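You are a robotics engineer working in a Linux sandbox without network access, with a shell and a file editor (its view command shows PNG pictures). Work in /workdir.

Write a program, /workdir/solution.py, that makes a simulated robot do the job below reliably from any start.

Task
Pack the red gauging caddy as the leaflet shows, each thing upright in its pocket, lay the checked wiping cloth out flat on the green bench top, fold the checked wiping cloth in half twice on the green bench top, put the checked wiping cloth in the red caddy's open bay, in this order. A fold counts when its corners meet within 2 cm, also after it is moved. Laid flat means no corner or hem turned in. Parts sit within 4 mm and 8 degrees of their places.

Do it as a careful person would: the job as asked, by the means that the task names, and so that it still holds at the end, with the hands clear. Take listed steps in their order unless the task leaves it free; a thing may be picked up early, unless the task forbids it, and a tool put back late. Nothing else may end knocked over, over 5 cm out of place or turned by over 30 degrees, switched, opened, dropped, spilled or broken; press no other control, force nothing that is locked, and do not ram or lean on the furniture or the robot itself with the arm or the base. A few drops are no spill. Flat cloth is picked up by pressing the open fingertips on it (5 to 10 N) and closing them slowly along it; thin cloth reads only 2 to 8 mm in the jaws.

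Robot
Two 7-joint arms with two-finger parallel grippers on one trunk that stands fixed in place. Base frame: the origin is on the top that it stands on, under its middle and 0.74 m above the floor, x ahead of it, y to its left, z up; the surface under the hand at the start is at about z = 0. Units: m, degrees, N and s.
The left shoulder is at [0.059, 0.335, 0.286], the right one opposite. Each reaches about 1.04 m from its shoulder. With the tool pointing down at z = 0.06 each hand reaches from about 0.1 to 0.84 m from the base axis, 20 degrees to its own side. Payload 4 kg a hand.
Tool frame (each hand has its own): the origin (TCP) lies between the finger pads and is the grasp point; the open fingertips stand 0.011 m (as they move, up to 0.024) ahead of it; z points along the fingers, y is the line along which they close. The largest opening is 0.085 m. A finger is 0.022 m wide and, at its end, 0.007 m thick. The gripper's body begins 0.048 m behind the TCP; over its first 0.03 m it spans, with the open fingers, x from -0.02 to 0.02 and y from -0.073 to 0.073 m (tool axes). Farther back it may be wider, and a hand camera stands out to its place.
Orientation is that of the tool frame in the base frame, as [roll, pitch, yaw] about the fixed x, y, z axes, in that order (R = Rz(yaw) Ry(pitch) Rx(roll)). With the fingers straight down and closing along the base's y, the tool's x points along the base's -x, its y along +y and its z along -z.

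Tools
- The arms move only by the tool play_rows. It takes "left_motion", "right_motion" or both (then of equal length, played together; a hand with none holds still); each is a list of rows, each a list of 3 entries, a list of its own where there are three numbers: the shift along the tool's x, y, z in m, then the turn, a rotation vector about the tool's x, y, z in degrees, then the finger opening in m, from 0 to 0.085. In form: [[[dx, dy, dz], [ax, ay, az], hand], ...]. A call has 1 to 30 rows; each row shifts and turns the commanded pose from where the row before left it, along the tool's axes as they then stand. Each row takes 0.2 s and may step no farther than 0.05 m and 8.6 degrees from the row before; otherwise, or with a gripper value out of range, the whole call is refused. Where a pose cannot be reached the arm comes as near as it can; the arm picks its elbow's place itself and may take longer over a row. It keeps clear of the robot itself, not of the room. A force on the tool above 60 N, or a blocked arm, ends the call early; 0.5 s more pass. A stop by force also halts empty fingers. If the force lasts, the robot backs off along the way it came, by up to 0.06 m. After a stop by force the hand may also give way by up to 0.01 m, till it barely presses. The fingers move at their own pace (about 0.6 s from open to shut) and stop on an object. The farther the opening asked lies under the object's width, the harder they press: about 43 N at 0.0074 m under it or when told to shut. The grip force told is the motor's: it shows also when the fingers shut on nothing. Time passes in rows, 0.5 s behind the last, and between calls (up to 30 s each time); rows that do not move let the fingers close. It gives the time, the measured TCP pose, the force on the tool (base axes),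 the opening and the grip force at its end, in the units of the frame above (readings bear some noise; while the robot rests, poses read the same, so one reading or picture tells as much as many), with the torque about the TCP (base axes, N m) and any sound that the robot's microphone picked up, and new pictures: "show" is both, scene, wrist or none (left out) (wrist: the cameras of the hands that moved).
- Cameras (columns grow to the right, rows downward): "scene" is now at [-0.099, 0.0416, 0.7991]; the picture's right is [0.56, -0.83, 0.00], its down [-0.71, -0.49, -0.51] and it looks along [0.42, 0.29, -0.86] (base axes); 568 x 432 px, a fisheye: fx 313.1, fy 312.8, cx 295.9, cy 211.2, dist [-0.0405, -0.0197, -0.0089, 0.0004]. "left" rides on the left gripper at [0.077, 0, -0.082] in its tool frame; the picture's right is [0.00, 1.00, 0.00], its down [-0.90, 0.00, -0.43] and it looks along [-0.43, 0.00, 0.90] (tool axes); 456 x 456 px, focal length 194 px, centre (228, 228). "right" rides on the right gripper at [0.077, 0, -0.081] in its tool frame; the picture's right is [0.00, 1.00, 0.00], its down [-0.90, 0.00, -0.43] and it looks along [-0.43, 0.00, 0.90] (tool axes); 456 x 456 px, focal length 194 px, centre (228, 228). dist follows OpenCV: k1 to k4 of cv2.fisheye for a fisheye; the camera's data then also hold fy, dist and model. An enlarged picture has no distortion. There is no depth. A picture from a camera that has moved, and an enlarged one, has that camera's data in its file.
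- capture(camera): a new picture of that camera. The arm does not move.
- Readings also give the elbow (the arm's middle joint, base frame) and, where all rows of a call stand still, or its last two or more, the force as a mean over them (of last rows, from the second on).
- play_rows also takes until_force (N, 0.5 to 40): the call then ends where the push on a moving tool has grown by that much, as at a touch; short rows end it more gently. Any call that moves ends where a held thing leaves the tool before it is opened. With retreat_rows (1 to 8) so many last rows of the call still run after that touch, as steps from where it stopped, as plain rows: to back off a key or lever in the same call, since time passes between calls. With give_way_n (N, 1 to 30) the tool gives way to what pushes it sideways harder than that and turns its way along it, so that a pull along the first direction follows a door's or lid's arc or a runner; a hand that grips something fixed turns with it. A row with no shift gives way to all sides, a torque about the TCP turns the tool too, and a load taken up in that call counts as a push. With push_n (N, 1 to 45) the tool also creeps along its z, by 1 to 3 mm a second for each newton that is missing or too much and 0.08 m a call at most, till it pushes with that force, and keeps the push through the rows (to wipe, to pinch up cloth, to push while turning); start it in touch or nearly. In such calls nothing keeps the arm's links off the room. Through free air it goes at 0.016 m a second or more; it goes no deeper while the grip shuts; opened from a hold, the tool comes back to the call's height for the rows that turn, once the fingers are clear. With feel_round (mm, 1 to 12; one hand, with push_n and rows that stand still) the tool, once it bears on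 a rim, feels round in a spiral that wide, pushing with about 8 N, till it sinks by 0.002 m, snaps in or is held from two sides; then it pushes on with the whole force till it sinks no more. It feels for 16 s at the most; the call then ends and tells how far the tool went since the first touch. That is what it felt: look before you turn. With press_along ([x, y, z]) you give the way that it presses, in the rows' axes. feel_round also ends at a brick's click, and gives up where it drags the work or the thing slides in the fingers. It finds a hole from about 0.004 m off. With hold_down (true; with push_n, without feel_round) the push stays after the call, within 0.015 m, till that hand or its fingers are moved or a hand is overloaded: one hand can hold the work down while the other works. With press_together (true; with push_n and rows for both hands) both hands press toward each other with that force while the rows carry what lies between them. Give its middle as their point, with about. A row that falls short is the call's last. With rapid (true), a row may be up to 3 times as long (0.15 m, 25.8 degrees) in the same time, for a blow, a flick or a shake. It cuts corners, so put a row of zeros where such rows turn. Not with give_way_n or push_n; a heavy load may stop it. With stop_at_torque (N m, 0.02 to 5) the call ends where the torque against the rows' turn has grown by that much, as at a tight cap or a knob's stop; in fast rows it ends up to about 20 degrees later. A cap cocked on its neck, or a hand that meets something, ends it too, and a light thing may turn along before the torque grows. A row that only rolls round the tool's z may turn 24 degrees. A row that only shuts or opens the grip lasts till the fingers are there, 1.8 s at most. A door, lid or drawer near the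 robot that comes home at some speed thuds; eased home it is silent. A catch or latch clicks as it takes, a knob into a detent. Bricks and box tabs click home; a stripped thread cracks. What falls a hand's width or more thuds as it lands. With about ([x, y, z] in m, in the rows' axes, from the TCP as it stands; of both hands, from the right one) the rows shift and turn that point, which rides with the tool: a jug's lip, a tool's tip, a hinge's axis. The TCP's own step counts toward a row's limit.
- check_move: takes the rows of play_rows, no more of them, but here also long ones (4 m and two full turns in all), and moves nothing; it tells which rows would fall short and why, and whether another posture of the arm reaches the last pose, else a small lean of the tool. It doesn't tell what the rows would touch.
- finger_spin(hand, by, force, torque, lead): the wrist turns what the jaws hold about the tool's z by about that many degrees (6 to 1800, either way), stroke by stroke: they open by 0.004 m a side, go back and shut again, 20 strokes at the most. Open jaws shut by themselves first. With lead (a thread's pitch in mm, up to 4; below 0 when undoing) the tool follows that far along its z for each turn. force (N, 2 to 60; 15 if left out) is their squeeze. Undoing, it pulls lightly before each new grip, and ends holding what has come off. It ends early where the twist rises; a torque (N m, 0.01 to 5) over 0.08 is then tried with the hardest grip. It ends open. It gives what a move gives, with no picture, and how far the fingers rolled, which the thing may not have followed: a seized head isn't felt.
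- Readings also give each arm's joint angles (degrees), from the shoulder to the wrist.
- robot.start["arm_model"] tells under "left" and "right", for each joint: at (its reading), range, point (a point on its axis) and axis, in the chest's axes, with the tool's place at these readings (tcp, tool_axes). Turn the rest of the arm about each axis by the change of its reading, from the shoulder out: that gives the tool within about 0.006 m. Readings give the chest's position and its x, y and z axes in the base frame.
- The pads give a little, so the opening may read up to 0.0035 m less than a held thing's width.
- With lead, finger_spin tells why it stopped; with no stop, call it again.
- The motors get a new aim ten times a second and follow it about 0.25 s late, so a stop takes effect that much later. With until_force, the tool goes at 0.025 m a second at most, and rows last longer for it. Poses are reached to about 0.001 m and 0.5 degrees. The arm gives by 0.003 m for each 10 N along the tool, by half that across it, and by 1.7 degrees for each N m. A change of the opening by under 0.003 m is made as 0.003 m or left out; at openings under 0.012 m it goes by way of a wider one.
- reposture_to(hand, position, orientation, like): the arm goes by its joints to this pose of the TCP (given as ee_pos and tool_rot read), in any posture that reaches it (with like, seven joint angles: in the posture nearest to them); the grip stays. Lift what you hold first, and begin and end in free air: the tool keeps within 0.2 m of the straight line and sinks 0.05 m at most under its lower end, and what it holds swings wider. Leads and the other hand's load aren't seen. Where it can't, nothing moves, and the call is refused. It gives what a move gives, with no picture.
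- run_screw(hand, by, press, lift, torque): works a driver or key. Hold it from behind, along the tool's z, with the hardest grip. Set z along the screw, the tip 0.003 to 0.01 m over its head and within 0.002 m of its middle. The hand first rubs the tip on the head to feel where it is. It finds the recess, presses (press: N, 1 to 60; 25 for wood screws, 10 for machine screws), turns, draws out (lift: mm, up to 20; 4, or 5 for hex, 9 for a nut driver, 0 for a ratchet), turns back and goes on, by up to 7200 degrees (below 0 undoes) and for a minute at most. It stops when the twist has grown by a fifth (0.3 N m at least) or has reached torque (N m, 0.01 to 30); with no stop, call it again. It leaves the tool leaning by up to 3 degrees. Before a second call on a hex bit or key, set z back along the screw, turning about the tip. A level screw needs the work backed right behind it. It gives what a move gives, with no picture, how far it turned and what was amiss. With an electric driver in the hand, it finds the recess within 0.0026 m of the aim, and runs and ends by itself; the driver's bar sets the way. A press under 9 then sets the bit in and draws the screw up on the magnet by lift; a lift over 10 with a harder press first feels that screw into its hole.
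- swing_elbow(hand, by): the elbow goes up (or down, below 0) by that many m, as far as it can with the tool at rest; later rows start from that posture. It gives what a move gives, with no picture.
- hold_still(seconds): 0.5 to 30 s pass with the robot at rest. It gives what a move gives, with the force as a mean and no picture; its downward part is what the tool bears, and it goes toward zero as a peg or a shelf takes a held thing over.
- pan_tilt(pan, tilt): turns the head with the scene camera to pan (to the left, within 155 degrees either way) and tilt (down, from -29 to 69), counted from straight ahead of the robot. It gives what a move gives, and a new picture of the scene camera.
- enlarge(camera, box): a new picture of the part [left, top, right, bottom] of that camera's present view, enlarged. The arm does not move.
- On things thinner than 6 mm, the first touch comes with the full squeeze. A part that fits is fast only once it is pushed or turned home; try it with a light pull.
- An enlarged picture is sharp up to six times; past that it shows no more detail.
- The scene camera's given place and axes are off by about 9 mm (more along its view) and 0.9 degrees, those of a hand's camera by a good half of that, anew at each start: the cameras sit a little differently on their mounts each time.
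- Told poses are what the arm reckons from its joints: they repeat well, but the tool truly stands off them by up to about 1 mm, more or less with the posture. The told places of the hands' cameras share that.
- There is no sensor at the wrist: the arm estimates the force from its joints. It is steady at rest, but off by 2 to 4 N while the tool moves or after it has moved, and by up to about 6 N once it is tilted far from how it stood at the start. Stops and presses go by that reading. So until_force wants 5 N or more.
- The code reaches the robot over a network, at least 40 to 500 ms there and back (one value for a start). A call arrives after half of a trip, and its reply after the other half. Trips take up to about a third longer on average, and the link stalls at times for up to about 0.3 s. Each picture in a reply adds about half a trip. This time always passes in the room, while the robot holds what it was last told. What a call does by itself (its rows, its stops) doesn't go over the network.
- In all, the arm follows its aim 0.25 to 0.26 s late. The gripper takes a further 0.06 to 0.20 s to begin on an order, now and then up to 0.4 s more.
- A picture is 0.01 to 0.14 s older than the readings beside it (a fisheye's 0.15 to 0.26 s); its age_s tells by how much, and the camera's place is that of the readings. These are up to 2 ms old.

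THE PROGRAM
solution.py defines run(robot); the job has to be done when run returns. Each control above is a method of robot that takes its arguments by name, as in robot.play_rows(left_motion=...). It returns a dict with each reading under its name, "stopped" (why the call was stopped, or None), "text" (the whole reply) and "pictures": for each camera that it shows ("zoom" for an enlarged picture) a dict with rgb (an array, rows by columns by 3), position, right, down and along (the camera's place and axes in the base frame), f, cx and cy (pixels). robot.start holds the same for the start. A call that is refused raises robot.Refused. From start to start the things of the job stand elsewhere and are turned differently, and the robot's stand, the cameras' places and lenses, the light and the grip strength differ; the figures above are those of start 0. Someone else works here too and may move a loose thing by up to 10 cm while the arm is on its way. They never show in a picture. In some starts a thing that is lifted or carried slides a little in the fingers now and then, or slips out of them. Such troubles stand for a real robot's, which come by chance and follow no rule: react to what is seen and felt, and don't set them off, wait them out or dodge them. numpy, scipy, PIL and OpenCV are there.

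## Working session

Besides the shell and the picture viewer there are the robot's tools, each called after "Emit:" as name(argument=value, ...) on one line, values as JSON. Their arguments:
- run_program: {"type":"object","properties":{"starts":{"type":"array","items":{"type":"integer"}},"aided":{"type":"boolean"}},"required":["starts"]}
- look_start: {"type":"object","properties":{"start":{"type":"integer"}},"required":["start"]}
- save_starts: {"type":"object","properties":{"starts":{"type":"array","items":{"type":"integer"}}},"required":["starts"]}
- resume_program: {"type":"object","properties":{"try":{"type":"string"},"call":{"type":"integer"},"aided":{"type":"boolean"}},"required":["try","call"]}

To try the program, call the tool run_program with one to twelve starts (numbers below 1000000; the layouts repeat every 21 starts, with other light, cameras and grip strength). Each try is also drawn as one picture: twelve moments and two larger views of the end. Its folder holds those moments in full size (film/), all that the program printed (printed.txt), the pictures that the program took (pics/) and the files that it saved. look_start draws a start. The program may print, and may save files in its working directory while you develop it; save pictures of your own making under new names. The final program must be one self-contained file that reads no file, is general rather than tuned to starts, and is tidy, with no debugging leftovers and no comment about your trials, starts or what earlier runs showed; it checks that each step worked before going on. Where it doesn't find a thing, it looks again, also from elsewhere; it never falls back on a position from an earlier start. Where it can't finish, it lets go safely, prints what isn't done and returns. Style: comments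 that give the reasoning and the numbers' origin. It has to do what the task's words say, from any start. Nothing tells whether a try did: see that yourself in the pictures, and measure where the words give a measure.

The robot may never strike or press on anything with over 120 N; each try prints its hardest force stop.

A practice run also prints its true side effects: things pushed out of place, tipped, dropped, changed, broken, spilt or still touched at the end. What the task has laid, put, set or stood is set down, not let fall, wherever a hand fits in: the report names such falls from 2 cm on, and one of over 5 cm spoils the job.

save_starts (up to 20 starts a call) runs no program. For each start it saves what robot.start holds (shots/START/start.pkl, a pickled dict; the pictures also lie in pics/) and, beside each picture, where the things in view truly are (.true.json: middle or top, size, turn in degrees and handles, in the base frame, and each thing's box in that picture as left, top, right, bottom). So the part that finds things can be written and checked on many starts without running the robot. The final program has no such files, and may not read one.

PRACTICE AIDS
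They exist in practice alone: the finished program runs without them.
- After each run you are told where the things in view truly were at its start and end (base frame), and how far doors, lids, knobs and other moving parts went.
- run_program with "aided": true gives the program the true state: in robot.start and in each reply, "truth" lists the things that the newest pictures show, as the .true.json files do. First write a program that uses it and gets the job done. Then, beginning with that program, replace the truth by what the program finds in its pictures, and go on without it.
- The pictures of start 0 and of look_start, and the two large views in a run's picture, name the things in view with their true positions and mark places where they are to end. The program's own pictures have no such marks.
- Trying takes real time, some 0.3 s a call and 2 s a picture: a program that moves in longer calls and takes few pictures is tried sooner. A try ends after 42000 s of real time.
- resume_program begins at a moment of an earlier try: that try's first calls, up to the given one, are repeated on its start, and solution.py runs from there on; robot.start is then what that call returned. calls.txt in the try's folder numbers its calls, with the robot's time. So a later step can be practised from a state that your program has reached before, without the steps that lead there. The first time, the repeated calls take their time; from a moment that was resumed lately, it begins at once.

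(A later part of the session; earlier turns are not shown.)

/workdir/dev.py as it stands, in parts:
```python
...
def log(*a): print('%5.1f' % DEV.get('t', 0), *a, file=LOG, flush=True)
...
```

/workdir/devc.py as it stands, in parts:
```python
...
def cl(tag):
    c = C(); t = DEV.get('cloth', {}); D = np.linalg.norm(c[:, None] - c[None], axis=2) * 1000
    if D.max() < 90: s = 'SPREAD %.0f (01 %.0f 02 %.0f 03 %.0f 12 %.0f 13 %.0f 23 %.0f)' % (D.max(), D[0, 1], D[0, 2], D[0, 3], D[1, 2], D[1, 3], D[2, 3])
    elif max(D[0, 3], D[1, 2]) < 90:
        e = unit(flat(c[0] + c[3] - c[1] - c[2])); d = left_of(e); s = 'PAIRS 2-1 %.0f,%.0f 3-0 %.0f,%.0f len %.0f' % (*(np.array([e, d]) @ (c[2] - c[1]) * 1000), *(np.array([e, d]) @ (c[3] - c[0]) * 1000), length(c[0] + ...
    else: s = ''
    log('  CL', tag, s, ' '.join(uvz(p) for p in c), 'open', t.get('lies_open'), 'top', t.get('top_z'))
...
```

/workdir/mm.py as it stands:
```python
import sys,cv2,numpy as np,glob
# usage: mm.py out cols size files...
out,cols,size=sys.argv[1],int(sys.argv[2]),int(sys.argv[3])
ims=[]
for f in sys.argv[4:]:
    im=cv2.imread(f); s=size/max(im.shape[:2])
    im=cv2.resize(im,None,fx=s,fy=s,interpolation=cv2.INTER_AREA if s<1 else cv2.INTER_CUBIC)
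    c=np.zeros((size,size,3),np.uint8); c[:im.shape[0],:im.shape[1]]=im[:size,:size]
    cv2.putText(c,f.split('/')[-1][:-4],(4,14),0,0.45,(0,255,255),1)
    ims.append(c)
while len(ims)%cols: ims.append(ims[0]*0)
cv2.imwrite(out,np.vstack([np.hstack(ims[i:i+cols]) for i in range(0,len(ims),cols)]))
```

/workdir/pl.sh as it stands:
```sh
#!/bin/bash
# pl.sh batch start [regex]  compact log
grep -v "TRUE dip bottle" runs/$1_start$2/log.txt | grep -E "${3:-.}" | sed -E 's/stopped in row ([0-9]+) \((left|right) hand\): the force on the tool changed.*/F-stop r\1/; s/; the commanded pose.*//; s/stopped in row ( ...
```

Emit:
run_program(starts=[69,70,71,72,73,74,75,76,77,78,43,50], aided=true)

```text
start 69: the program ran to its end; ended at 529 s after 286 calls; force stops 0; side effects: none; picture: runs/028_start69/film.png
truly, at the start (base frame, m): dip bottle middle [0.204, 0.124, 0.048], turned 69.0 degrees; dip bottle middle [0.159, 0.046, 0.048], turned 145.0 degrees; dip tape middle [0.285, 0.028, 0.032], turned -54.0 degrees; water paste tub middle [0.351, -0.095, 0.026], turned 108.0 degrees; fuel paste tub middle [0.225, 0.205, 0.029], turned 98.0 degrees; dip weight middle [0.274, 0.163, 0.044], turned 10.0 degrees; safety torch middle [0.1, 0.141, 0.048], turned 146.0 degrees; cased thermometer middle [0.117, -0.018, 0.072], turned -135.0 degrees; checked wiping cloth middle [0.489, 0.629, 0.004], its own corners [[0.451, 0.673, 0.002], [0.271, 0.594, 0.014], [0.578, 0.61, 0.002], [0.702, 0.651, 0.001]], 69% lying open; green bench top top [0.403, 0.304, 0.0], turned -135.0 degrees; red caddy's open bay top [0.218, 0.425, 0.004], turned -135.0 degrees; leaflet middle [0.533, 0.155, 0.133], turned -134.0 degrees; gauging caddy middle [0.269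, 0.375, 0.019], turned -135.0 degrees
truly, at the end (base frame, m): dip bottle middle [0.367, 0.284, 0.056], turned 115.0 degrees; dip bottle middle [0.412, 0.328, 0.056], turned -141.0 degrees; dip tape middle [0.31, 0.231, 0.04], turned 45.0 degrees; water paste tub middle [0.361, 0.382, 0.034], turned 168.0 degrees; fuel paste tub middle [0.324, 0.345, 0.037], turned -157.0 degrees; dip weight middle [0.287, 0.316, 0.052], turned 54.0 degrees; safety torch middle [0.261, 0.285, 0.056], turned -109.0 degrees; cased thermometer middle [0.316, 0.283, 0.076], turned -59.0 degrees; checked wiping cloth middle [0.219, 0.421, 0.01], its own corners [[0.33, 0.428, 0.005], [0.307, 0.423, 0.011], [0.323, 0.414, 0.008], [0.337, 0.431, 0.007]], 28% lying open; green bench top top [0.403, 0.304, 0.0], turned -135.0 degrees; red caddy's open bay top [0.218, 0.425, 0.004], turned -135.0 degrees

start 70: the program ran to its end; ended at 533 s after 321 calls; force stops 0; side effects: none; picture: runs/028_start70/film.png
truly, at the start (base frame, m): dip bottle middle [0.259, -0.035, 0.048], turned -109.0 degrees; dip bottle middle [0.255, 0.146, 0.048], turned -64.0 degrees; dip tape middle [0.148, 0.112, 0.032], turned 62.0 degrees; water paste tub middle [0.146, 0.254, 0.026], turned 67.0 degrees; fuel paste tub middle [0.168, -0.101, 0.029], turned 146.0 degrees; dip weight middle [0.194, 0.207, 0.044], turned -14.0 degrees; safety torch middle [0.089, 0.192, 0.048], turned 79.0 degrees; cased thermometer middle [0.117, -0.018, 0.072], turned -135.0 degrees; checked wiping cloth middle [0.55, 0.611, 0.004], its own corners [[0.509, 0.653, 0.002], [0.335, 0.559, 0.014], [0.64, 0.598, 0.002], [0.76, 0.651, 0.001]], 70% lying open; green bench top top [0.403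, 0.304, 0.0], turned -135.0 degrees; red caddy's open bay top [0.218, 0.425, 0.004], turned -135.0 degrees; leaflet middle [0.484, 0.115, 0.133], turned -130.0 degrees; gauging caddy middle [0.269, 0.375, 0.019], turned -135.0 degrees
truly, at the end (base frame, m): dip bottle middle [0.368, 0.285, 0.056], turned -64.0 degrees; dip bottle middle [0.412, 0.329, 0.056], turned -19.0 degrees; dip tape middle [0.31, 0.232, 0.04], turned 44.0 degrees; water paste tub middle [0.361, 0.383, 0.034], turned 161.0 degrees; fuel paste tub middle [0.323, 0.345, 0.037], turned -124.0 degrees; dip weight middle [0.287, 0.317, 0.052], turned 27.0 degrees; safety torch middle [0.261, 0.285, 0.056], turned -176.0 degrees; cased thermometer middle [0.316, 0.284, 0.076], turned -60.0 degrees; checked wiping cloth middle [0.455, 0.661, 0.001], its own corners [[0.408, 0.85, -0.04], [0.247, 0.589, 0.001], [0.537, 0.458, 0.012], [0.643, 0.756, 0.001]], 94% lying open; red caddy's open bay top [0.218, 0.425, 0.004], turned -135.0 degrees; gauging caddy middle [0.269, 0.375, 0.019], turned -135.0 degrees

start 71: the program ran to its end; ended at 700 s after 349 calls; force stops 0; side effects: none; picture: runs/028_start71/film.png
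truly, at the start (base frame, m): dip bottle middle [0.221, -0.088, 0.048], turned 107.0 degrees; dip bottle middle [0.236, 0.177, 0.048], turned -46.0 degrees; dip tape middle [0.093, 0.098, 0.032], turned -76.0 degrees; water paste tub middle [0.053, 0.197, 0.026], turned 164.0 degrees; fuel paste tub middle [0.168, 0.083, 0.029], turned 156.0 degrees; dip weight middle [0.187, 0.143, 0.044], turned -135.0 degrees; safety torch middle [0.299, 0.118, 0.048], turned 141.0 degrees; cased thermometer middle [0.117, -0.018, 0.072], turned -135.0 degrees; checked wiping cloth middle [0.547, 0.61, 0.004], its own corners [[0.498, 0.641, 0.002], [0.351, 0.508, 0.014], [0.639, 0.619, 0.002], [0.742, 0.7, 0.001]], 70% lying open; green bench top top [0.403, 0.304, 0.0], turned -135.0 degrees; red caddy's open bay top [0.218, 0.425, 0.004], turned -135.0 degrees; leaflet middle [0.462, 0.079, 0.133], turned -138.0 degrees; gauging caddy middle [0.269, 0.375, 0.019], turned -135.0 degrees
truly, at the end (base frame, m): dip bottle middle [0.412, 0.328, 0.056], turned -171.0 degrees; dip bottle middle [0.368, 0.284, 0.056], turned -3.0 degrees; dip tape middle [0.31, 0.232, 0.04], turned -136.0 degrees; water paste tub middle [0.361, 0.383, 0.034], turned -47.0 degrees; fuel paste tub middle [0.324, 0.345, 0.037], turned -69.0 degrees; dip weight middle [0.288, 0.316, 0.052], turned -75.0 degrees; safety torch middle [0.261, 0.284, 0.056], turned 162.0 degrees; cased thermometer middle [0.316, 0.284, 0.076], turned -150.0 degrees; checked wiping cloth middle [0.223, 0.426, 0.012], its own corners [[0.333, 0.421, 0.005], [0.314, 0.426, 0.011], [0.33, 0.419, 0.008], [0.34, 0.42, 0.007]], 26% lying open; green bench top top [0.403, 0.304, 0.0], turned -135.0 degrees; red caddy's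 open bay top [0.219, 0.425, 0.004], turned -135.0 degrees

start 72: the program ran to its end; ended at 515 s after 287 calls; force stops 0; side effects: none; picture: runs/028_start72/film.png
truly, at the start (base frame, m): dip bottle middle [0.007, 0.202, 0.048], turned -155.0 degrees; dip bottle middle [0.208, -0.056, 0.048], turned -107.0 degrees; dip tape middle [0.125, 0.231, 0.032], turned -72.0 degrees; water paste tub middle [0.319, 0.081, 0.026], turned 177.0 degrees; fuel paste tub middle [0.17, 0.057, 0.029], turned 134.0 degrees; dip weight middle [0.199, 0.149, 0.044], turned -12.0 degrees; safety torch middle [0.236, 0.208, 0.048], turned -141.0 degrees; cased thermometer middle [0.117, -0.018, 0.072], turned -135.0 degrees; checked wiping cloth middle [0.549, 0.588, 0.004], its own corners [[0.504, 0.626, 0.002], [0.34, 0.516, 0.014], [0.641, 0.584, 0.002], [0.755, 0.648, 0.001]], 69% lying open; green bench top top [0.403, 0.304, 0.0], turned -135.0 degrees; red caddy's open bay top [0.218, 0.425, 0.004], turned -135.0 degrees; leaflet middle [0.598, 0.18, 0.133], turned -131.0 degrees; gauging caddy middle [0.269, 0.375, 0.019], turned -135.0 degrees
truly, at the end (base frame, m): dip bottle middle [0.367, 0.285, 0.056], turned -96.0 degrees; dip bottle middle [0.411, 0.327, 0.056], turned -31.0 degrees; dip tape middle [0.309, 0.232, 0.04], turned -135.0 degrees; water paste tub middle [0.361, 0.382, 0.034], turned -138.0 degrees; fuel paste tub middle [0.324, 0.346, 0.037], turned -92.0 degrees; dip weight middle [0.287, 0.317, 0.052], turned 63.0 degrees; safety torch middle [0.26, 0.285, 0.056], turned -81.0 degrees; cased thermometer middle [0.316, 0.283, 0.076], turned -60.0 degrees; checked wiping cloth middle [0.228, 0.429, 0.011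], its own corners [[0.335, 0.422, 0.005], [0.318, 0.425, 0.012], [0.334, 0.416, 0.007], [0.342, 0.433, 0.006]], 26% lying open; green bench top top [0.403, 0.304, 0.0], turned -135.0 degrees; red caddy's open bay top [0.218, 0.425, 0.004], turned -135.0 degrees

start 73: the program ran to its end; ended at 479 s after 303 calls; force stops 0; side effects: none; picture: runs/028_start73/film.png
truly, at the start (base frame, m): dip bottle middle [0.269, 0.095, 0.048], turned -19.0 degrees; dip bottle middle [0.373, 0.004, 0.048], turned 37.0 degrees; dip tape middle [0.277, -0.058, 0.032], turned -68.0 degrees; water paste tub middle [0.203, -0.002, 0.026], turned -106.0 degrees; fuel paste tub middle [-0.005, 0.275, 0.029], turned -99.0 degrees; dip weight middle [0.139, 0.119, 0.044], turned -71.0 degrees; safety torch middle [0.228, 0.157, 0.048], turned -1.0 degrees; cased thermometer middle [0.117, -0.018, 0.072], turned -135.0 degrees; checked wiping cloth middle [0.543, 0.649, 0.004], its own corners [[0.5, 0.689, 0.002], [0.33, 0.588, 0.014], [0.634, 0.639, 0.002], [0.752, 0.697, 0.001]], 69% lying open; green bench top top [0.403, 0.304, 0.0], turned -135.0 degrees; red caddy's open bay top [0.218, 0.425, 0.004], turned -135.0 degrees; leaflet middle [0.549, 0.217, 0.133], turned -139.0 degrees; gauging caddy middle [0.269, 0.375, 0.019], turned -135.0 degrees
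truly, at the end (base frame, m): dip bottle middle [0.412, 0.329, 0.056], turned 30.0 degrees; dip bottle middle [0.368, 0.285, 0.056], turned 66.0 degrees; dip tape middle [0.311, 0.232, 0.04], turned 45.0 degrees; water paste tub middle [0.361, 0.382, 0.034], turned -31.0 degrees; fuel paste tub middle [0.324, 0.345, 0.037], turned 108.0 degrees; dip weight middle [0.287, 0.317, 0.052], turned 4.0 degrees; safety torch middle [0.261, 0.285, 0.056], turned 74.0 degrees; cased thermometer middle [0.316, 0.283, 0.076], turned -58.0 degrees; checked wiping cloth middle [0.403, 0.636, 0.001], its own corners [[0.336, 0.773, -0.035], [0.566, 0.596, 0.001], [0.574, 0.59, 0.012], [0.339, 0.793, -0.018]], 52% lying open; red caddy's open bay top [0.218, 0.425, 0.004], turned -135.0 degrees; gauging caddy middle [0.269, 0.375, 0.019], turned -135.0 degrees

start 74: the program ran to its end; ended at 426 s after 307 calls; force stops 0; side effects: none; picture: runs/028_start74/film.png
truly, at the start (base frame, m): dip bottle middle [0.293, 0.136, 0.048], turned 113.0 degrees; dip bottle middle [0.033, 0.1, 0.048], turned -54.0 degrees; dip tape middle [0.269, 0.01, 0.032], turned 86.0 degrees; water paste tub middle [0.119, 0.221, 0.026], turned -74.0 degrees; fuel paste tub middle [0.194, 0.11, 0.029], turned 120.0 degrees; dip weight middle [0.218, 0.171, 0.044], turned 165.0 degrees; safety torch middle [0.227, -0.073, 0.048], turned 21.0 degrees; cased thermometer middle [0.117, -0.018, 0.072], turned -135.0 degrees; checked wiping cloth middle [0.553, 0.616, 0.004], its own corners [[0.509, 0.656, 0.002], [0.34, 0.555, 0.014], [0.644, 0.608, 0.002], [0.761, 0.666, 0.001]], 69% lying open; green bench top top [0.403, 0.304, 0.0], turned -135.0 degrees; red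 caddy's open bay top [0.218, 0.425, 0.004], turned -135.0 degrees; leaflet middle [0.563, 0.16, 0.133], turned -132.0 degrees; gauging caddy middle [0.269, 0.375, 0.019], turned -135.0 degrees
truly, at the end (base frame, m): dip bottle middle [0.412, 0.327, 0.056], turned 158.0 degrees; dip bottle middle [0.368, 0.284, 0.056], turned 36.0 degrees; dip tape middle [0.31, 0.232, 0.04], turned 45.0 degrees; water paste tub middle [0.361, 0.382, 0.034], turned 60.0 degrees; fuel paste tub middle [0.324, 0.345, 0.037], turned -105.0 degrees; dip weight middle [0.288, 0.316, 0.052], turned -135.0 degrees; safety torch middle [0.26, 0.284, 0.056], turned 82.0 degrees; cased thermometer middle [0.316, 0.283, 0.076], turned -58.0 degrees; checked wiping cloth middle [0.544, 0.628, 0.004], its own corners [[0.501, 0.669, 0.002], [0.333, 0.563, 0.008], [0.633, 0.621, 0.002], [0.752, 0.673, 0.001]], 69% lying open; red caddy's open bay top [0.218, 0.425, 0.004], turned -135.0 degrees; gauging caddy middle [0.269, 0.375, 0.019], turned -135.0 degrees; leaflet middle [0.563, 0.16, 0.133], turned -132.0 degrees

start 75: the program ran to its end; ended at 401 s after 275 calls; force stops 0; side effects: none; picture: runs/028_start75/film.png
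truly, at the start (base frame, m): dip bottle middle [0.404, -0.063, 0.048], turned 123.0 degrees; dip bottle middle [0.175, 0.047, 0.048], turned -69.0 degrees; dip tape middle [0.319, 0.089, 0.032], turned -109.0 degrees; water paste tub middle [0.264, -0.077, 0.026], turned 173.0 degrees; fuel paste tub middle [0.094, 0.24, 0.029], turned -76.0 degrees; dip weight middle [0.136, 0.152, 0.044], turned -63.0 degrees; safety torch middle [0.227, 0.179, 0.048], turned 124.0 degrees; cased thermometer middle [0.117, -0.018, 0.072], turned -135.0 degrees; checked wiping cloth middle [0.521, 0.656, 0.004], its own corners [[0.482, 0.7, 0.002], [0.303, 0.618, 0.014], [0.61, 0.639, 0.002], [0.734, 0.682, 0.001]], 69% lying open; green bench top top [0.403, 0.304, 0.0], turned -135.0 degrees; gauging caddy middle [0.269, 0.375, 0.019], turned -135.0 degrees; leaflet middle [0.553, 0.225, 0.133], turned -133.0 degrees
truly, at the end (base frame, m): dip bottle middle [0.368, 0.284, 0.056], turned 169.0 degrees; dip bottle middle [0.412, 0.328, 0.056], turned -9.0 degrees; dip tape middle [0.31, 0.232, 0.04], turned -135.0 degrees; water paste tub middle [0.361, 0.382, 0.034], turned -123.0 degrees; fuel paste tub middle [0.324, 0.345, 0.037], turned -151.0 degrees; dip weight middle [0.287, 0.317, 0.052], turned -79.0 degrees; safety torch middle [0.261, 0.284, 0.056], turned 124.0 degrees; cased thermometer middle [0.316, 0.283, 0.076], turned -150.0 degrees; checked wiping cloth middle [0.436, 0.605, 0.001], its own corners [[0.359, 0.811, -0.017], [0.253, 0.585, 0.008], [0.532, 0.435, 0.013], [0.639, 0.684, 0.001]], 91% lying open; red caddy's open bay top [0.219, 0.425, 0.004], turned -135.0 degrees; gauging caddy middle [0.269, 0.375, 0.019], turned -135.0 degrees; leaflet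 middle [0.553, 0.225, 0.133], turned -133.0 degrees

start 76: the program ran to its end; ended at 514 s after 289 calls; force stops 0; side effects: none; picture: runs/028_start76/film.png
truly, at the start (base frame, m): dip bottle middle [0.343, -0.045, 0.048], turned 13.0 degrees; dip bottle middle [0.17, 0.125, 0.048], turned 94.0 degrees; dip tape middle [0.158, 0.255, 0.032], turned 46.0 degrees; water paste tub middle [0.269, 0.145, 0.026], turned -164.0 degrees; fuel paste tub middle [0.109, 0.199, 0.029], turned -40.0 degrees; dip weight middle [0.272, 0.014, 0.044], turned -14.0 degrees; safety torch middle [0.233, 0.207, 0.048], turned -128.0 degrees; cased thermometer middle [0.117, -0.018, 0.072], turned -135.0 degrees; checked wiping cloth middle [0.525, 0.609, 0.004], its own corners [[0.493, 0.657, 0.002], [0.304, 0.601, 0.014], [0.611, 0.578, 0.002], [0.739, 0.605, 0.001]], 69% lying open; green bench top top [0.403, 0.304, 0.0], turned -135.0 degrees; red caddy's open bay top [0.218, 0.425, 0.004], turned -135.0 degrees; leaflet middle [0.563, 0.187, 0.133], turned -125.0 degrees; gauging caddy middle [0.269, 0.375, 0.019], turned -135.0 degrees
truly, at the end (base frame, m): dip bottle middle [0.412, 0.328, 0.056], turned 59.0 degrees; dip bottle middle [0.367, 0.284, 0.056], turned -176.0 degrees; dip tape middle [0.31, 0.232, 0.04], turned 45.0 degrees; water paste tub middle [0.361, 0.382, 0.034], turned -119.0 degrees; fuel paste tub middle [0.324, 0.346, 0.037], turned 95.0 degrees; dip weight middle [0.288, 0.317, 0.052], turned 46.0 degrees; safety torch middle [0.26, 0.285, 0.056], turned -68.0 degrees; cased thermometer middle [0.316, 0.284, 0.076], turned -60.0 degrees; checked wiping cloth middle [0.217, 0.422, 0.009], its own corners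 [[0.319, 0.423, 0.005], [0.315, 0.43, 0.012], [0.329, 0.423, 0.006], [0.329, 0.427, 0.005]], 28% lying open; green bench top top [0.403, 0.304, 0.0], turned -135.0 degrees; red caddy's open bay top [0.218, 0.425, 0.004], turned -135.0 degrees

start 77: the program ran to its end; ended at 600 s after 299 calls; force stops 0; side effects: none; picture: runs/028_start77/film.png
truly, at the start (base frame, m): dip bottle middle [0.239, 0.181, 0.048], turned -25.0 degrees; dip bottle middle [0.107, 0.249, 0.048], turned -29.0 degrees; dip tape middle [0.019, 0.093, 0.032], turned -107.0 degrees; water paste tub middle [0.205, 0.087, 0.026], turned -116.0 degrees; fuel paste tub middle [0.031, 0.182, 0.029], turned -144.0 degrees; dip weight middle [0.282, 0.131, 0.044], turned -162.0 degrees; safety torch middle [0.266, -0.054, 0.048], turned 46.0 degrees; cased thermometer middle [0.117, -0.018, 0.072], turned -135.0 degrees; checked wiping cloth middle [0.525, 0.646, 0.004], its own corners [[0.478, 0.68, 0.002], [0.321, 0.561, 0.014], [0.617, 0.647, 0.002], [0.727, 0.718, 0.001]], 69% lying open; green bench top top [0.403, 0.304, 0.0], turned -135.0 degrees; red caddy's open bay top [0.218, 0.425, 0.004], turned -135.0 degrees; leaflet middle [0.593, 0.222, 0.133], turned -128.0 degrees; gauging caddy middle [0.269, 0.375, 0.019], turned -135.0 degrees
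truly, at the end (base frame, m): dip bottle middle [0.411, 0.327, 0.056], turned 20.0 degrees; dip bottle middle [0.368, 0.285, 0.056], turned -44.0 degrees; dip tape middle [0.31, 0.232, 0.04], turned -135.0 degrees; water paste tub middle [0.36, 0.381, 0.034], turned -56.0 degrees; fuel paste tub middle [0.324, 0.345, 0.037], turned -8.0 degrees; dip weight middle [0.287, 0.317, 0.052], turned -112.0 degrees; safety torch middle [0.26, 0.284, 0.056], turned 136.0 degrees; cased thermometer middle [0.316, 0.283, 0.076], turned -60.0 degrees; checked wiping cloth middle [0.224, 0.428, 0.011], its own corners [[0.333, 0.424, 0.005], [0.314, 0.425, 0.012], [0.33, 0.417, 0.008], [0.34, 0.425, 0.007]], 26% lying open; green bench top top [0.403, 0.304, 0.0], turned -135.0 degrees; red caddy's open bay top [0.218, 0.425, 0.004], turned -135.0 degrees

start 78: the program ran to its end; ended at 549 s after 313 calls; force stops 0; side effects: none; picture: runs/028_start78/film.png
truly, at the start (base frame, m): dip bottle middle [0.144, 0.283, 0.048], turned -111.0 degrees; dip bottle middle [0.151, -0.139, 0.048], turned 76.0 degrees; dip tape middle [0.057, 0.176, 0.032], turned -18.0 degrees; water paste tub middle [0.194, 0.19, 0.026], turned 51.0 degrees; fuel paste tub middle [0.253, -0.045, 0.029], turned 27.0 degrees; dip weight middle [0.279, 0.136, 0.044], turned 41.0 degrees; safety torch middle [0.202, 0.045, 0.048], turned 47.0 degrees; cased thermometer middle [0.117, -0.018, 0.072], turned -135.0 degrees; checked wiping cloth middle [0.554, 0.628, 0.004], its own corners [[0.506, 0.661, 0.002], [0.352, 0.539, 0.014], [0.646, 0.632, 0.002], [0.754, 0.705, 0.001]], 70% lying open; green bench top top [0.403, 0.304, 0.0], turned -135.0 degrees; red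 caddy's open bay top [0.218, 0.425, 0.004], turned -135.0 degrees; leaflet middle [0.514, 0.101, 0.133], turned -138.0 degrees; gauging caddy middle [0.269, 0.375, 0.019], turned -135.0 degrees
truly, at the end (base frame, m): dip bottle middle [0.368, 0.285, 0.056], turned 174.0 degrees; dip bottle middle [0.412, 0.329, 0.056], turned 151.0 degrees; dip tape middle [0.309, 0.231, 0.04], turned -135.0 degrees; water paste tub middle [0.36, 0.382, 0.034], turned 95.0 degrees; fuel paste tub middle [0.324, 0.346, 0.037], turned 103.0 degrees; dip weight middle [0.288, 0.317, 0.052], turned 86.0 degrees; safety torch middle [0.26, 0.284, 0.056], turned 136.0 degrees; cased thermometer middle [0.316, 0.284, 0.076], turned -60.0 degrees; checked wiping cloth middle [0.223, 0.424, 0.01], its own corners [[0.333, 0.418, 0.005], [0.314, 0.427, 0.012], [0.329, 0.419, 0.012], [0.341, 0.42, 0.007]], 27% lying open; green bench top top [0.403, 0.304, 0.0], turned -135.0 degrees; red caddy's open bay top [0.218, 0.425, 0.004], turned -135.0 degrees

start 43: the program ran to its end; ended at 657 s after 323 calls; force stops 0; side effects: none; picture: runs/028_start43/film.png
truly, at the start (base frame, m): dip bottle middle [0.311, 0.118, 0.048], turned -59.0 degrees; dip bottle middle [0.179, -0.044, 0.048], turned -111.0 degrees; dip tape middle [0.153, 0.183, 0.032], turned 154.0 degrees; water paste tub middle [0.243, 0.081, 0.026], turned 42.0 degrees; fuel paste tub middle [0.04, 0.237, 0.029], turned -153.0 degrees; dip weight middle [0.225, 0.148, 0.044], turned -175.0 degrees; safety torch middle [0.179, 0.099, 0.048], turned 155.0 degrees; cased thermometer middle [0.117, -0.018, 0.072], turned -135.0 degrees; checked wiping cloth middle [0.512, 0.63, 0.004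], its own corners [[0.464, 0.663, 0.002], [0.312, 0.537, 0.014], [0.604, 0.635, 0.002], [0.711, 0.711, 0.001]], 69% lying open; green bench top top [0.403, 0.304, 0.0], turned -135.0 degrees; red caddy's open bay top [0.218, 0.425, 0.004], turned -135.0 degrees; leaflet middle [0.533, 0.13, 0.133], turned -134.0 degrees; gauging caddy middle [0.269, 0.375, 0.019], turned -135.0 degrees
truly, at the end (base frame, m): dip bottle middle [0.412, 0.328, 0.056], turned -13.0 degrees; dip bottle middle [0.179, -0.044, 0.048], turned -111.0 degrees; dip tape middle [0.153, 0.183, 0.032], turned 154.0 degrees; water paste tub middle [0.243, 0.081, 0.026], turned 42.0 degrees; fuel paste tub middle [0.04, 0.237, 0.029], turned -153.0 degrees; dip weight middle [0.225, 0.148, 0.044], turned -175.0 degrees; safety torch middle [0.179, 0.099, 0.048], turned 155.0 degrees; cased thermometer middle [0.117, -0.018, 0.072], turned -135.0 degrees; checked wiping cloth middle [0.515, 0.625, 0.004], its own corners [[0.465, 0.66, 0.002], [0.318, 0.563, 0.029], [0.629, 0.583, 0.002], [0.711, 0.711, 0.001]], 71% lying open; green bench top top [0.403, 0.304, 0.0], turned -135.0 degrees

start 50: the program ran to its end; ended at 763 s after 354 calls; force stops 0; side effects: none; picture: runs/028_start50/film.png
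truly, at the start (base frame, m): dip bottle middle [0.221, -0.088, 0.048], turned 107.0 degrees; dip bottle middle [0.236, 0.177, 0.048], turned -45.0 degrees; dip tape middle [0.093, 0.098, 0.032], turned -76.0 degrees; water paste tub middle [0.053, 0.197, 0.026], turned 164.0 degrees; fuel paste tub middle [0.167, 0.083, 0.029], turned 156.0 degrees; dip weight middle [0.187, 0.143, 0.044], turned -135.0 degrees; safety torch middle [0.299, 0.118, 0.048], turned 141.0 degrees; cased thermometer middle [0.117, -0.018, 0.072], turned -135.0 degrees; checked wiping cloth middle [0.547, 0.611, 0.004], its own corners [[0.497, 0.641, 0.002], [0.351, 0.508, 0.014], [0.639, 0.62, 0.002], [0.742, 0.7, 0.001]], 70% lying open; green bench top top [0.403, 0.304, 0.0], turned -135.0 degrees; red caddy's open bay top [0.218, 0.425, 0.004], turned -135.0 degrees; leaflet middle [0.462, 0.079, 0.133], turned -138.0 degrees; gauging caddy middle [0.269, 0.375, 0.019], turned -135.0 degrees
truly, at the end (base frame, m): dip bottle middle [0.287, -0.082, 0.023], turned 101.0 degrees; dip bottle middle [0.411, 0.328, 0.056], turned -31.0 degrees; dip tape middle [0.093, 0.098, 0.032], turned -76.0 degrees; water paste tub middle [0.053, 0.197, 0.026], turned 164.0 degrees; fuel paste tub middle [0.167, 0.083, 0.029], turned 156.0 degrees; dip weight middle [0.187, 0.143, 0.044], turned -135.0 degrees; safety torch middle [0.299, 0.118, 0.048], turned 141.0 degrees; cased thermometer middle [0.117, -0.018, 0.072], turned -135.0 degrees; checked wiping cloth middle [0.548, 0.607, 0.004], its own corners [[0.498, 0.639, 0.002], [0.351, 0.507, 0.013], [0.646, 0.599, 0.002], [0.741, 0.699, 0.001]], 71% lying open; green bench top top [0.403, 0.304, 0.0], turned -135.0 degrees; red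 caddy's open bay top [0.218, 0.425, 0.004], turned -135.0 degrees
```

```bash
cd /workdir; ls runs | sed 's/_start.*//' | uniq -c | tail -3; for s in 69 70 71 72 73 74 75 76 77 78 43 50; do echo "--$s $(./pl.sh 028 $s 'VAR|PACKED|GIVEUP|Error|DONE|real|stowed|CL END' | tr '\n' '|' | cut -c1-420)"; done
```

```text
     12 025
     12 026
     12 028
--69  0.0 VAR 0 0.015 (0.03, 0.008)|287.0 PACKED|524.4 stowed (np.float32(1.0156643), np.float32(0.036796))|524.4 CL END SPREAD 31 (01 24 02 16 03 8 12 19 13 31 23 22) 536,69,5 516,82,11 521,64,8 543,66,7 open 0.28 top 0.035|528.8 DONE|528.8 real 2929.277619600296|
--70  0.0 VAR 5 0.028 (0.045, 0.008)|355.9 PACKED|531.6 GIVEUP the cloth does not lie flat|531.6 real 2319.462415933609|
--71  0.0 VAR 2 0.028 (0.03, 0.008)|420.1 PACKED|694.5 stowed (np.float32(0.94568044), np.float32(0.0004210186))|694.5 CL END SPREAD 27 (01 21 02 5 03 7 12 18 13 27 23 10) 533,62,5 523,79,11 530,63,8 537,57,7 open 0.26 top 0.037|699.4 DONE|699.4 real 3625.0203630924225|
--72  0.0 VAR 10 0.022 (0.03, 0.008)|278.6 PACKED|510.8 stowed (np.float32(0.92942333), np.float32(0.011525107))|510.8 CL END SPREAD 26 (01 19 02 6 03 13 12 19 13 26 23 19) 535,62,5 525,76,12 530,58,7 548,64,6 open 0.26 top 0.034|515.1 DONE|515.1 real 2883.427303314209|
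--73  0.0 VAR 1 0.022 (0.045, 0.008)|258.9 PACKED|478.5 GIVEUP the cloth's fold is not neat|478.5 real 2546.6395938396454|
--74  0.0 VAR 7 0.022 (0.045, 0.008)|285.3 PACKED|425.7 GIVEUP the cloth does not lie flat|425.7 real 1438.9233303070068|
--75  0.0 VAR 3 0.015 (0.045, 0.008)|317.5 PACKED|401.1 GIVEUP the cloth does not lie flat|401.1 real 1622.428649187088|
--76  0.0 VAR 9 0.015 (0.045, 0.008)|278.4 PACKED|509.6 stowed (np.float32(1.015904), np.float32(5.2349555e-05))|509.6 CL END SPREAD 17 (01 11 02 10 03 11 12 17 13 16 23 4) 525,74,5 527,81,12 532,66,6 535,69,5 open 0.28 top 0.034|513.9 DONE|513.9 real 2840.7412033081055|
--77  0.0 VAR 11 0.028 (0.045, 0.008)|346.2 PACKED|595.0 stowed (np.float32(0.94267106), np.float32(0.002629215))|595.0 CL END SPREAD 26 (01 20 02 8 03 7 12 18 13 26 23 13) 535,64,5 523,78,12 528,62,8 541,60,7 open 0.26 top 0.035|599.9 DONE|599.9 real 3205.841283559799|
--78  0.0 VAR 4 0.022 (0.03, 0.008)|314.6 PACKED|544.7 stowed (np.float32(0.99123675), np.float32(0.0))|544.7 CL END SPREAD 28 (01 22 02 8 03 8 12 17 13 28 23 13) 531,60,5 524,80,12 529,64,12 538,56,7 open 0.27 top 0.034|549.1 DONE|549.1 real 2980.7184467315674|
--43  0.0 VAR 6 0.015 (0.03, 0.008)|610.2 GIVEUP the dip bottle is not in its pocket|657.0 GIVEUP the cloth does not lie flat|657.0 real 2030.2314856052399|
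--50  0.0 VAR 8 0.028 (0.03, 0.008)|743.6 GIVEUP the dip bottle is not in its pocket|762.5 GIVEUP the cloth does not lie flat|762.5 real 2340.496646165848|
```

```bash
cd /workdir; cat > cl.sh <<'E'
#!/bin/bash
# cl.sh batch start from-tag [regex]
sed -n "/== $3/,\$p" runs/$1_start$2/log.txt | grep -v "TRUE dip" | grep -E "${4:-.}" | sed -E 's/ +/ /g' | cut -c1-${W:-170}
E
chmod +x cl.sh; ./cl.sh 028 69 spread
```

```text
287.0 == spread
292.0 see #179 area 0.69 mid 795,97,0 edge 288.7 byaw 45.0 edge err 8.7
292.0 CL seen 795,157,2 612,228,14 840,23,2 957,-36,1 open 0.69 top 0.026
292.0 sheet 780,97,0 yaw 9.8 true in sheet 24,56 -144,158 46,-84 151,-161
292.0 flaps ['reach 215 err -1.0,-2.2', 'reach 172 err -0.8,-4.6']
298.1 #182 left 482.0,621.3,12.5 w 85.2 F [0. 0.6 1.5] stopped in row 1 (left hand): the force on the tool changed by as much
300.9 slide 780,97,0 [('790,108,0', 17)]
303.7 see #187 area 0.68 mid 806,108,0 edge 288.6 byaw 45.0 edge err 8.6
303.7 CL seen 794,163,2 599,197,11 866,46,2 993,14,1 open 0.69 top 0.024
303.7 sheet 793,106,0 yaw 22.4 true in sheet 23,52 -144,158 45,-84 150,-161
303.7 flaps ['reach 214 err -0.8,-1.9', 'reach 202 err -22.9,-35.7']
310.9 #190 left 572.4,626.2,25.9 w 31.9 F [ 0.4 -0.2 1.7] stopped in row 1 (left hand): the force on the tool changed by as much
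318.1 pinch left 847,38,0 w 2.9
331.2 #198 left 567.1,466.4,26.2 w 11.5 F [1.7 1.5 2.5] stopped in row 1 (left hand): the force on the tool changed by as much
334.9 CL turned 784,145,2 588,196,1 665,-108,11 969,-24,1 open 0.89 top 0.026
338.9 see #203 area 0.88 mid 765,68,0 edge 288.8 byaw 45.0 edge err 8.8
338.9 CL seen 784,145,2 588,196,1 665,-108,11 969,-24,1 open 0.89 top 0.026
338.9 sheet 778,78,0 yaw 13.0 true in sheet 21,63 -159,157 -151,-156 163,-143
338.9 flaps ['reach 171 err -1.3,-4.7']
348.0 CL brushed 887,269,4 588,198,1 665,-108,11 968,-25,1 open 0.98 top 0.012
351.9 see #209 area 0.96 mid 773,80,0 edge 288.8 byaw 45.0 edge err 8.8
351.9 CL seen 887,269,4 588,198,1 665,-108,11 968,-25,1 open 0.98 top 0.012
351.9 sheet 772,83,0 yaw 16.0 true in sheet 161,147 -145,161 -155,-155 158,-158
351.9 flaps []
358.2 #212 left 326.8,558.8,24.4 w 40.1 F [0.5 1.9 3.7] stopped in row 1 (left hand): the force on the tool changed by as much
360.8 slide 626,165,0 [('604,177,0', 0)]
363.8 see #217 area 0.97 mid 756,88,0 edge 288.8 byaw 45.0 edge err 8.8
363.8 CL seen 875,276,4 569,209,1 647,-100,10 950,-18,1 open 0.99 top 0.01
363.8 == fold_once
363.8 sheet 757,91,0 yaw 14.2 true in sheet 160,150 -153,160 -153,-158 161,-154
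363.8 fills True 8.4,3.9,0.1,3.3 beyond 2.0
369.8 #220 left 471.7,670.0,12.7 w 85.2 F [0.9 1.8 1. ] stopped in row 1 (left hand): the force on the tool changed by as much
372.6 slide 807,140,0 [('833,165,0', 0)]
375.4 see #225 area 0.97 mid 779,109,0 edge 289.1 byaw 45.0 edge err 9.1
375.4 CL seen 897,301,4 593,231,1 670,-76,11 972,-1,1 open 1.0 top 0.011
375.4 sheet 779,112,0 yaw 14.0 true in sheet 160,154 -152,160 -152,-156 160,-156
375.4 fills True 0.6,6.1,0.3,2.5 beyond 1.4
384.8 #231 left 547.0,748.3,25.7 w 37.7 F [0.7 1.8 1. ] stopped in row 1 (left hand): the force on the tool changed by as much
391.9 pinch left 922,145,0 w 4.3
391.9 hem left sides [1 1] pinch - true middle -13.4,-2.0 hem len 310
406.8 #240 right 394.2,504.5,25.3 w 37.7 F [1.8 0. 1.1] stopped in row 1 (right hand): the force on the tool changed by as muc
410.5 pinch right 650,82,0 w 4.3
410.5 hem right sides [1 1] pinch - true middle 8.8,-1.5 hem len 319
414.1 CL both PAIRS 2-1 -7,-23 3-0 -8,-40 len 311 957,-1,16 651,-61,7 648,-85,9 955,-42,21 open 0.13 top 0.17
419.3 CL both PAIRS 2-1 -4,-17 3-0 -4,-10 len 318 950,30,1 635,-17,1 634,-35,10 948,20,3 open 0.5 top 0.031
421.6 CL both PAIRS 2-1 -3,-18 3-0 -4,-10 len 318 950,29,1 635,-17,1 635,-35,10 948,18,3 open 0.51 top 0.031
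430.8 see #248 area 0.50 mid 777,63,0 edge 288.5 byaw 45.0 edge err 8.5
430.8 CL seen PAIRS 2-1 -3,-18 3-0 -4,-10 len 318 950,29,1 635,-17,1 635,-35,10 948,18,3 open 0.51 top 0.031
430.8 == fold_again
430.8 rect 777,63,0 yaw 9.2 true in rect 165,-61 -153,-56 -156,-74 161,-71
430.8 fills True 0.2,0.4,6.4,9.1 beyond 4.5
438.7 #251 left 505.9,594.2,13.1 w 85.2 F [0.2 1.1 2.2] stopped in row 1 (left hand): the force on the tool changed by as much
446.3 slide 777,63,0 [('760,114,0', 84), ('735,164,0', 84)]
448.7 see #256 area 0.46 mid 734,145,0 edge 288.9 byaw 45.0 edge err 8.9
448.7 CL seen PAIRS 2-1 -3,-18 3-0 11,-10 len 300 794,306,-30 803,14,1 821,12,9 804,317,-18 open 0.51 top 0.017
448.7 rect 734,164,0 yaw 91.6 true in rect 141,-64 -151,-65 -154,-82 152,-74
448.7 fills True 0.5,0.3,1.8,0.8 beyond 5.1
459.3 overhang 758,294,2 w 3.1 True
459.3 CL gripped PAIRS 2-1 -3,-18 3-0 25,-8 len 301 794,301,2 803,14,1 821,12,9 801,326,15 open 0.52 top 0.017
475.2 see #266 area 0.26 mid 739,76,0 edge 288.1 byaw 45.0 edge err 8.1
475.2 CL seen SPREAD 28 (01 21 02 25 03 28 12 18 13 28 23 25) 805,6,21 804,13,1 821,9,2 811,-13,1 open 0.25 top 0.041
475.2 == stow
475.2 rect 737,72,0 yaw 90.0 true in rect -67,-68 -59,-67 -63,-84 -86,-74
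475.2 fills True 7.8,9.5,7.7,1.4 beyond 3.9
481.1 #269 left 470.6,573.1,16.8 w 85.2 F [0.9 2.9 1.8] stopped in row 1 (left hand): the force on the tool changed by as much
488.3 slide 737,72,0 [('710,189,0', 93), ('710,239,0', 93)]
491.5 see #274 area 0.20 mid 704,223,0 edge 289.5 byaw 45.0 edge err 9.5
491.5 CL seen SPREAD 37 (01 28 02 37 03 35 12 17 13 28 23 25) 772,308,20 769,303,-7 772,317,-16 795,313,-7 open 0.26 top 0.041
491.5 rect 708,239,0 yaw 182.0 true in rect -67,-67 -63,-62 -67,-75 -89,-70
491.5 fills True 5.6,12.5,2.0,2.0 beyond 2.9
502.6 overhang 723,295,4 w 4.1 True
502.6 CL gripped SPREAD 30 (01 23 02 26 03 30 12 16 13 27 23 26) 776,308,20 768,305,-1 769,321,-2 794,313,-4 open 0.26 top 0.041
524.4 stowed (np.float32(1.0156643), np.float32(0.036796))
524.4 CL END SPREAD 31 (01 24 02 16 03 8 12 19 13 31 23 22) 536,69,5 516,82,11 521,64,8 543,66,7 open 0.28 top 0.035
528.8 DONE
528.8 real 2929.277619600296
```

```bash
cd /workdir; for s in 71 72 76 77 78 73; do echo "--$s"; W=100 ./cl.sh 028 $s fold_once "CL seen (SPREAD|PAIRS)|gripped|NEAR|SHORT" | sed -E 's/ [0-9-]+,[0-9-]+,[0-9-]+.*//'; done
```

```text
--71
598.8 CL seen PAIRS 2-1 -3,-13 3-0 -5,-11 len 316
616.3 CL seen PAIRS 2-1 -4,-13 3-0 9,-11 len 302
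627.8 CL gripped PAIRS 2-1 -4,-13 3-0 30,-12 len 297
643.8 CL seen SPREAD 32 (01 23 02 26 03 32 12 14 13 21 23 10)
660.7 CL seen SPREAD 39 (01 28 02 34 03 39 12 13 13 19 23 9)
672.6 CL gripped SPREAD 29 (01 26 02 25 03 29 12 14 13 21 23 8)
--72
417.6 CL seen PAIRS 2-1 -2,-18 3-0 -2,-10 len 318
433.4 CL seen PAIRS 2-1 -2,-18 3-0 8,-10 len 302
448.5 CL gripped PAIRS 2-1 -2,-18 3-0 25,-7 len 303
463.4 CL seen SPREAD 37 (01 21 02 23 03 37 12 17 13 23 23 23)
479.2 CL seen SPREAD 40 (01 30 02 36 03 40 12 17 13 26 23 25)
490.1 CL gripped SPREAD 41 (01 27 02 32 03 41 12 15 13 23 23 20)
--76
418.4 CL seen PAIRS 2-1 -2,-12 3-0 1,-7 len 317
434.3 CL seen PAIRS 2-1 -2,-11 3-0 7,-6 len 301
448.9 CL gripped PAIRS 2-1 -2,-12 3-0 20,-4 len 306
464.0 CL seen SPREAD 26 (01 21 02 26 03 25 12 11 13 9 23 8)
479.4 CL seen SPREAD 25 (01 18 02 25 03 18 12 11 13 9 23 9)
489.0 CL gripped SPREAD 20 (01 18 02 20 03 15 12 14 13 12 23 8)
--77
501.5 CL seen PAIRS 2-1 -6,-13 3-0 -6,-6 len 316
518.7 CL seen PAIRS 2-1 -5,-12 3-0 12,-7 len 302
529.5 CL gripped PAIRS 2-1 -5,-12 3-0 26,-9 len 299
545.6 CL seen SPREAD 30 (01 21 02 23 03 30 12 15 13 23 23 13)
562.3 CL seen SPREAD 40 (01 29 02 35 03 40 12 15 13 23 23 13)
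573.7 CL gripped SPREAD 27 (01 24 02 21 03 27 12 17 13 25 23 13)
--78
456.8 CL seen PAIRS 2-1 -5,-17 3-0 -4,-11 len 319
472.8 CL seen PAIRS 2-1 -5,-17 3-0 11,-12 len 302
482.7 CL gripped PAIRS 2-1 -6,-16 3-0 23,-11 len 303
498.4 CL seen SPREAD 30 (01 22 02 24 03 30 12 18 13 22 23 10)
513.9 CL seen SPREAD 46 (01 34 02 45 03 46 12 16 13 20 23 13)
523.9 CL gripped SPREAD 36 (01 31 02 36 03 35 12 16 13 21 23 13)
--73
370.6 SHORT right 0.2,-3.0,-9.5 [75.6, 73.8, 16.5, 35.9, -7.1, 31.6, -13.9]
463.6 CL seen PAIRS 2-1 -9,-1 3-0 -7,-16 len 317
478.5 CL seen PAIRS 2-1 -10,-0 3-0 10,-17 len 302
```

```bash
cd /workdir; grep -h "see #" runs/028_start*/log.txt | awk '{print $NF}' | sort -n | awk '{a[NR]=$1} END{print a[1],a[int(NR/4)],a[int(NR/2)],a[int(3*NR/4)],a[NR]}'; python mm.py /tmp/a.png 3 520 runs/028_start69/p{179,225,248,256,266,274}_leftZ.png; python - <<'E'
import json
for l in open('/workdir/runs/028_start69/data.jsonl'):
    d=json.loads(l)
    for t in d['truth'] or []:
        if 'bench' in t['name']: print(t); raise SystemExit
E
```

```text
7.0 8.1 8.7 9.7 12.7
{'name': 'green bench top', 'top': [0.403, 0.304, 0.0], 'size': [1.48, 0.7], 'yaw': -135.0}
```

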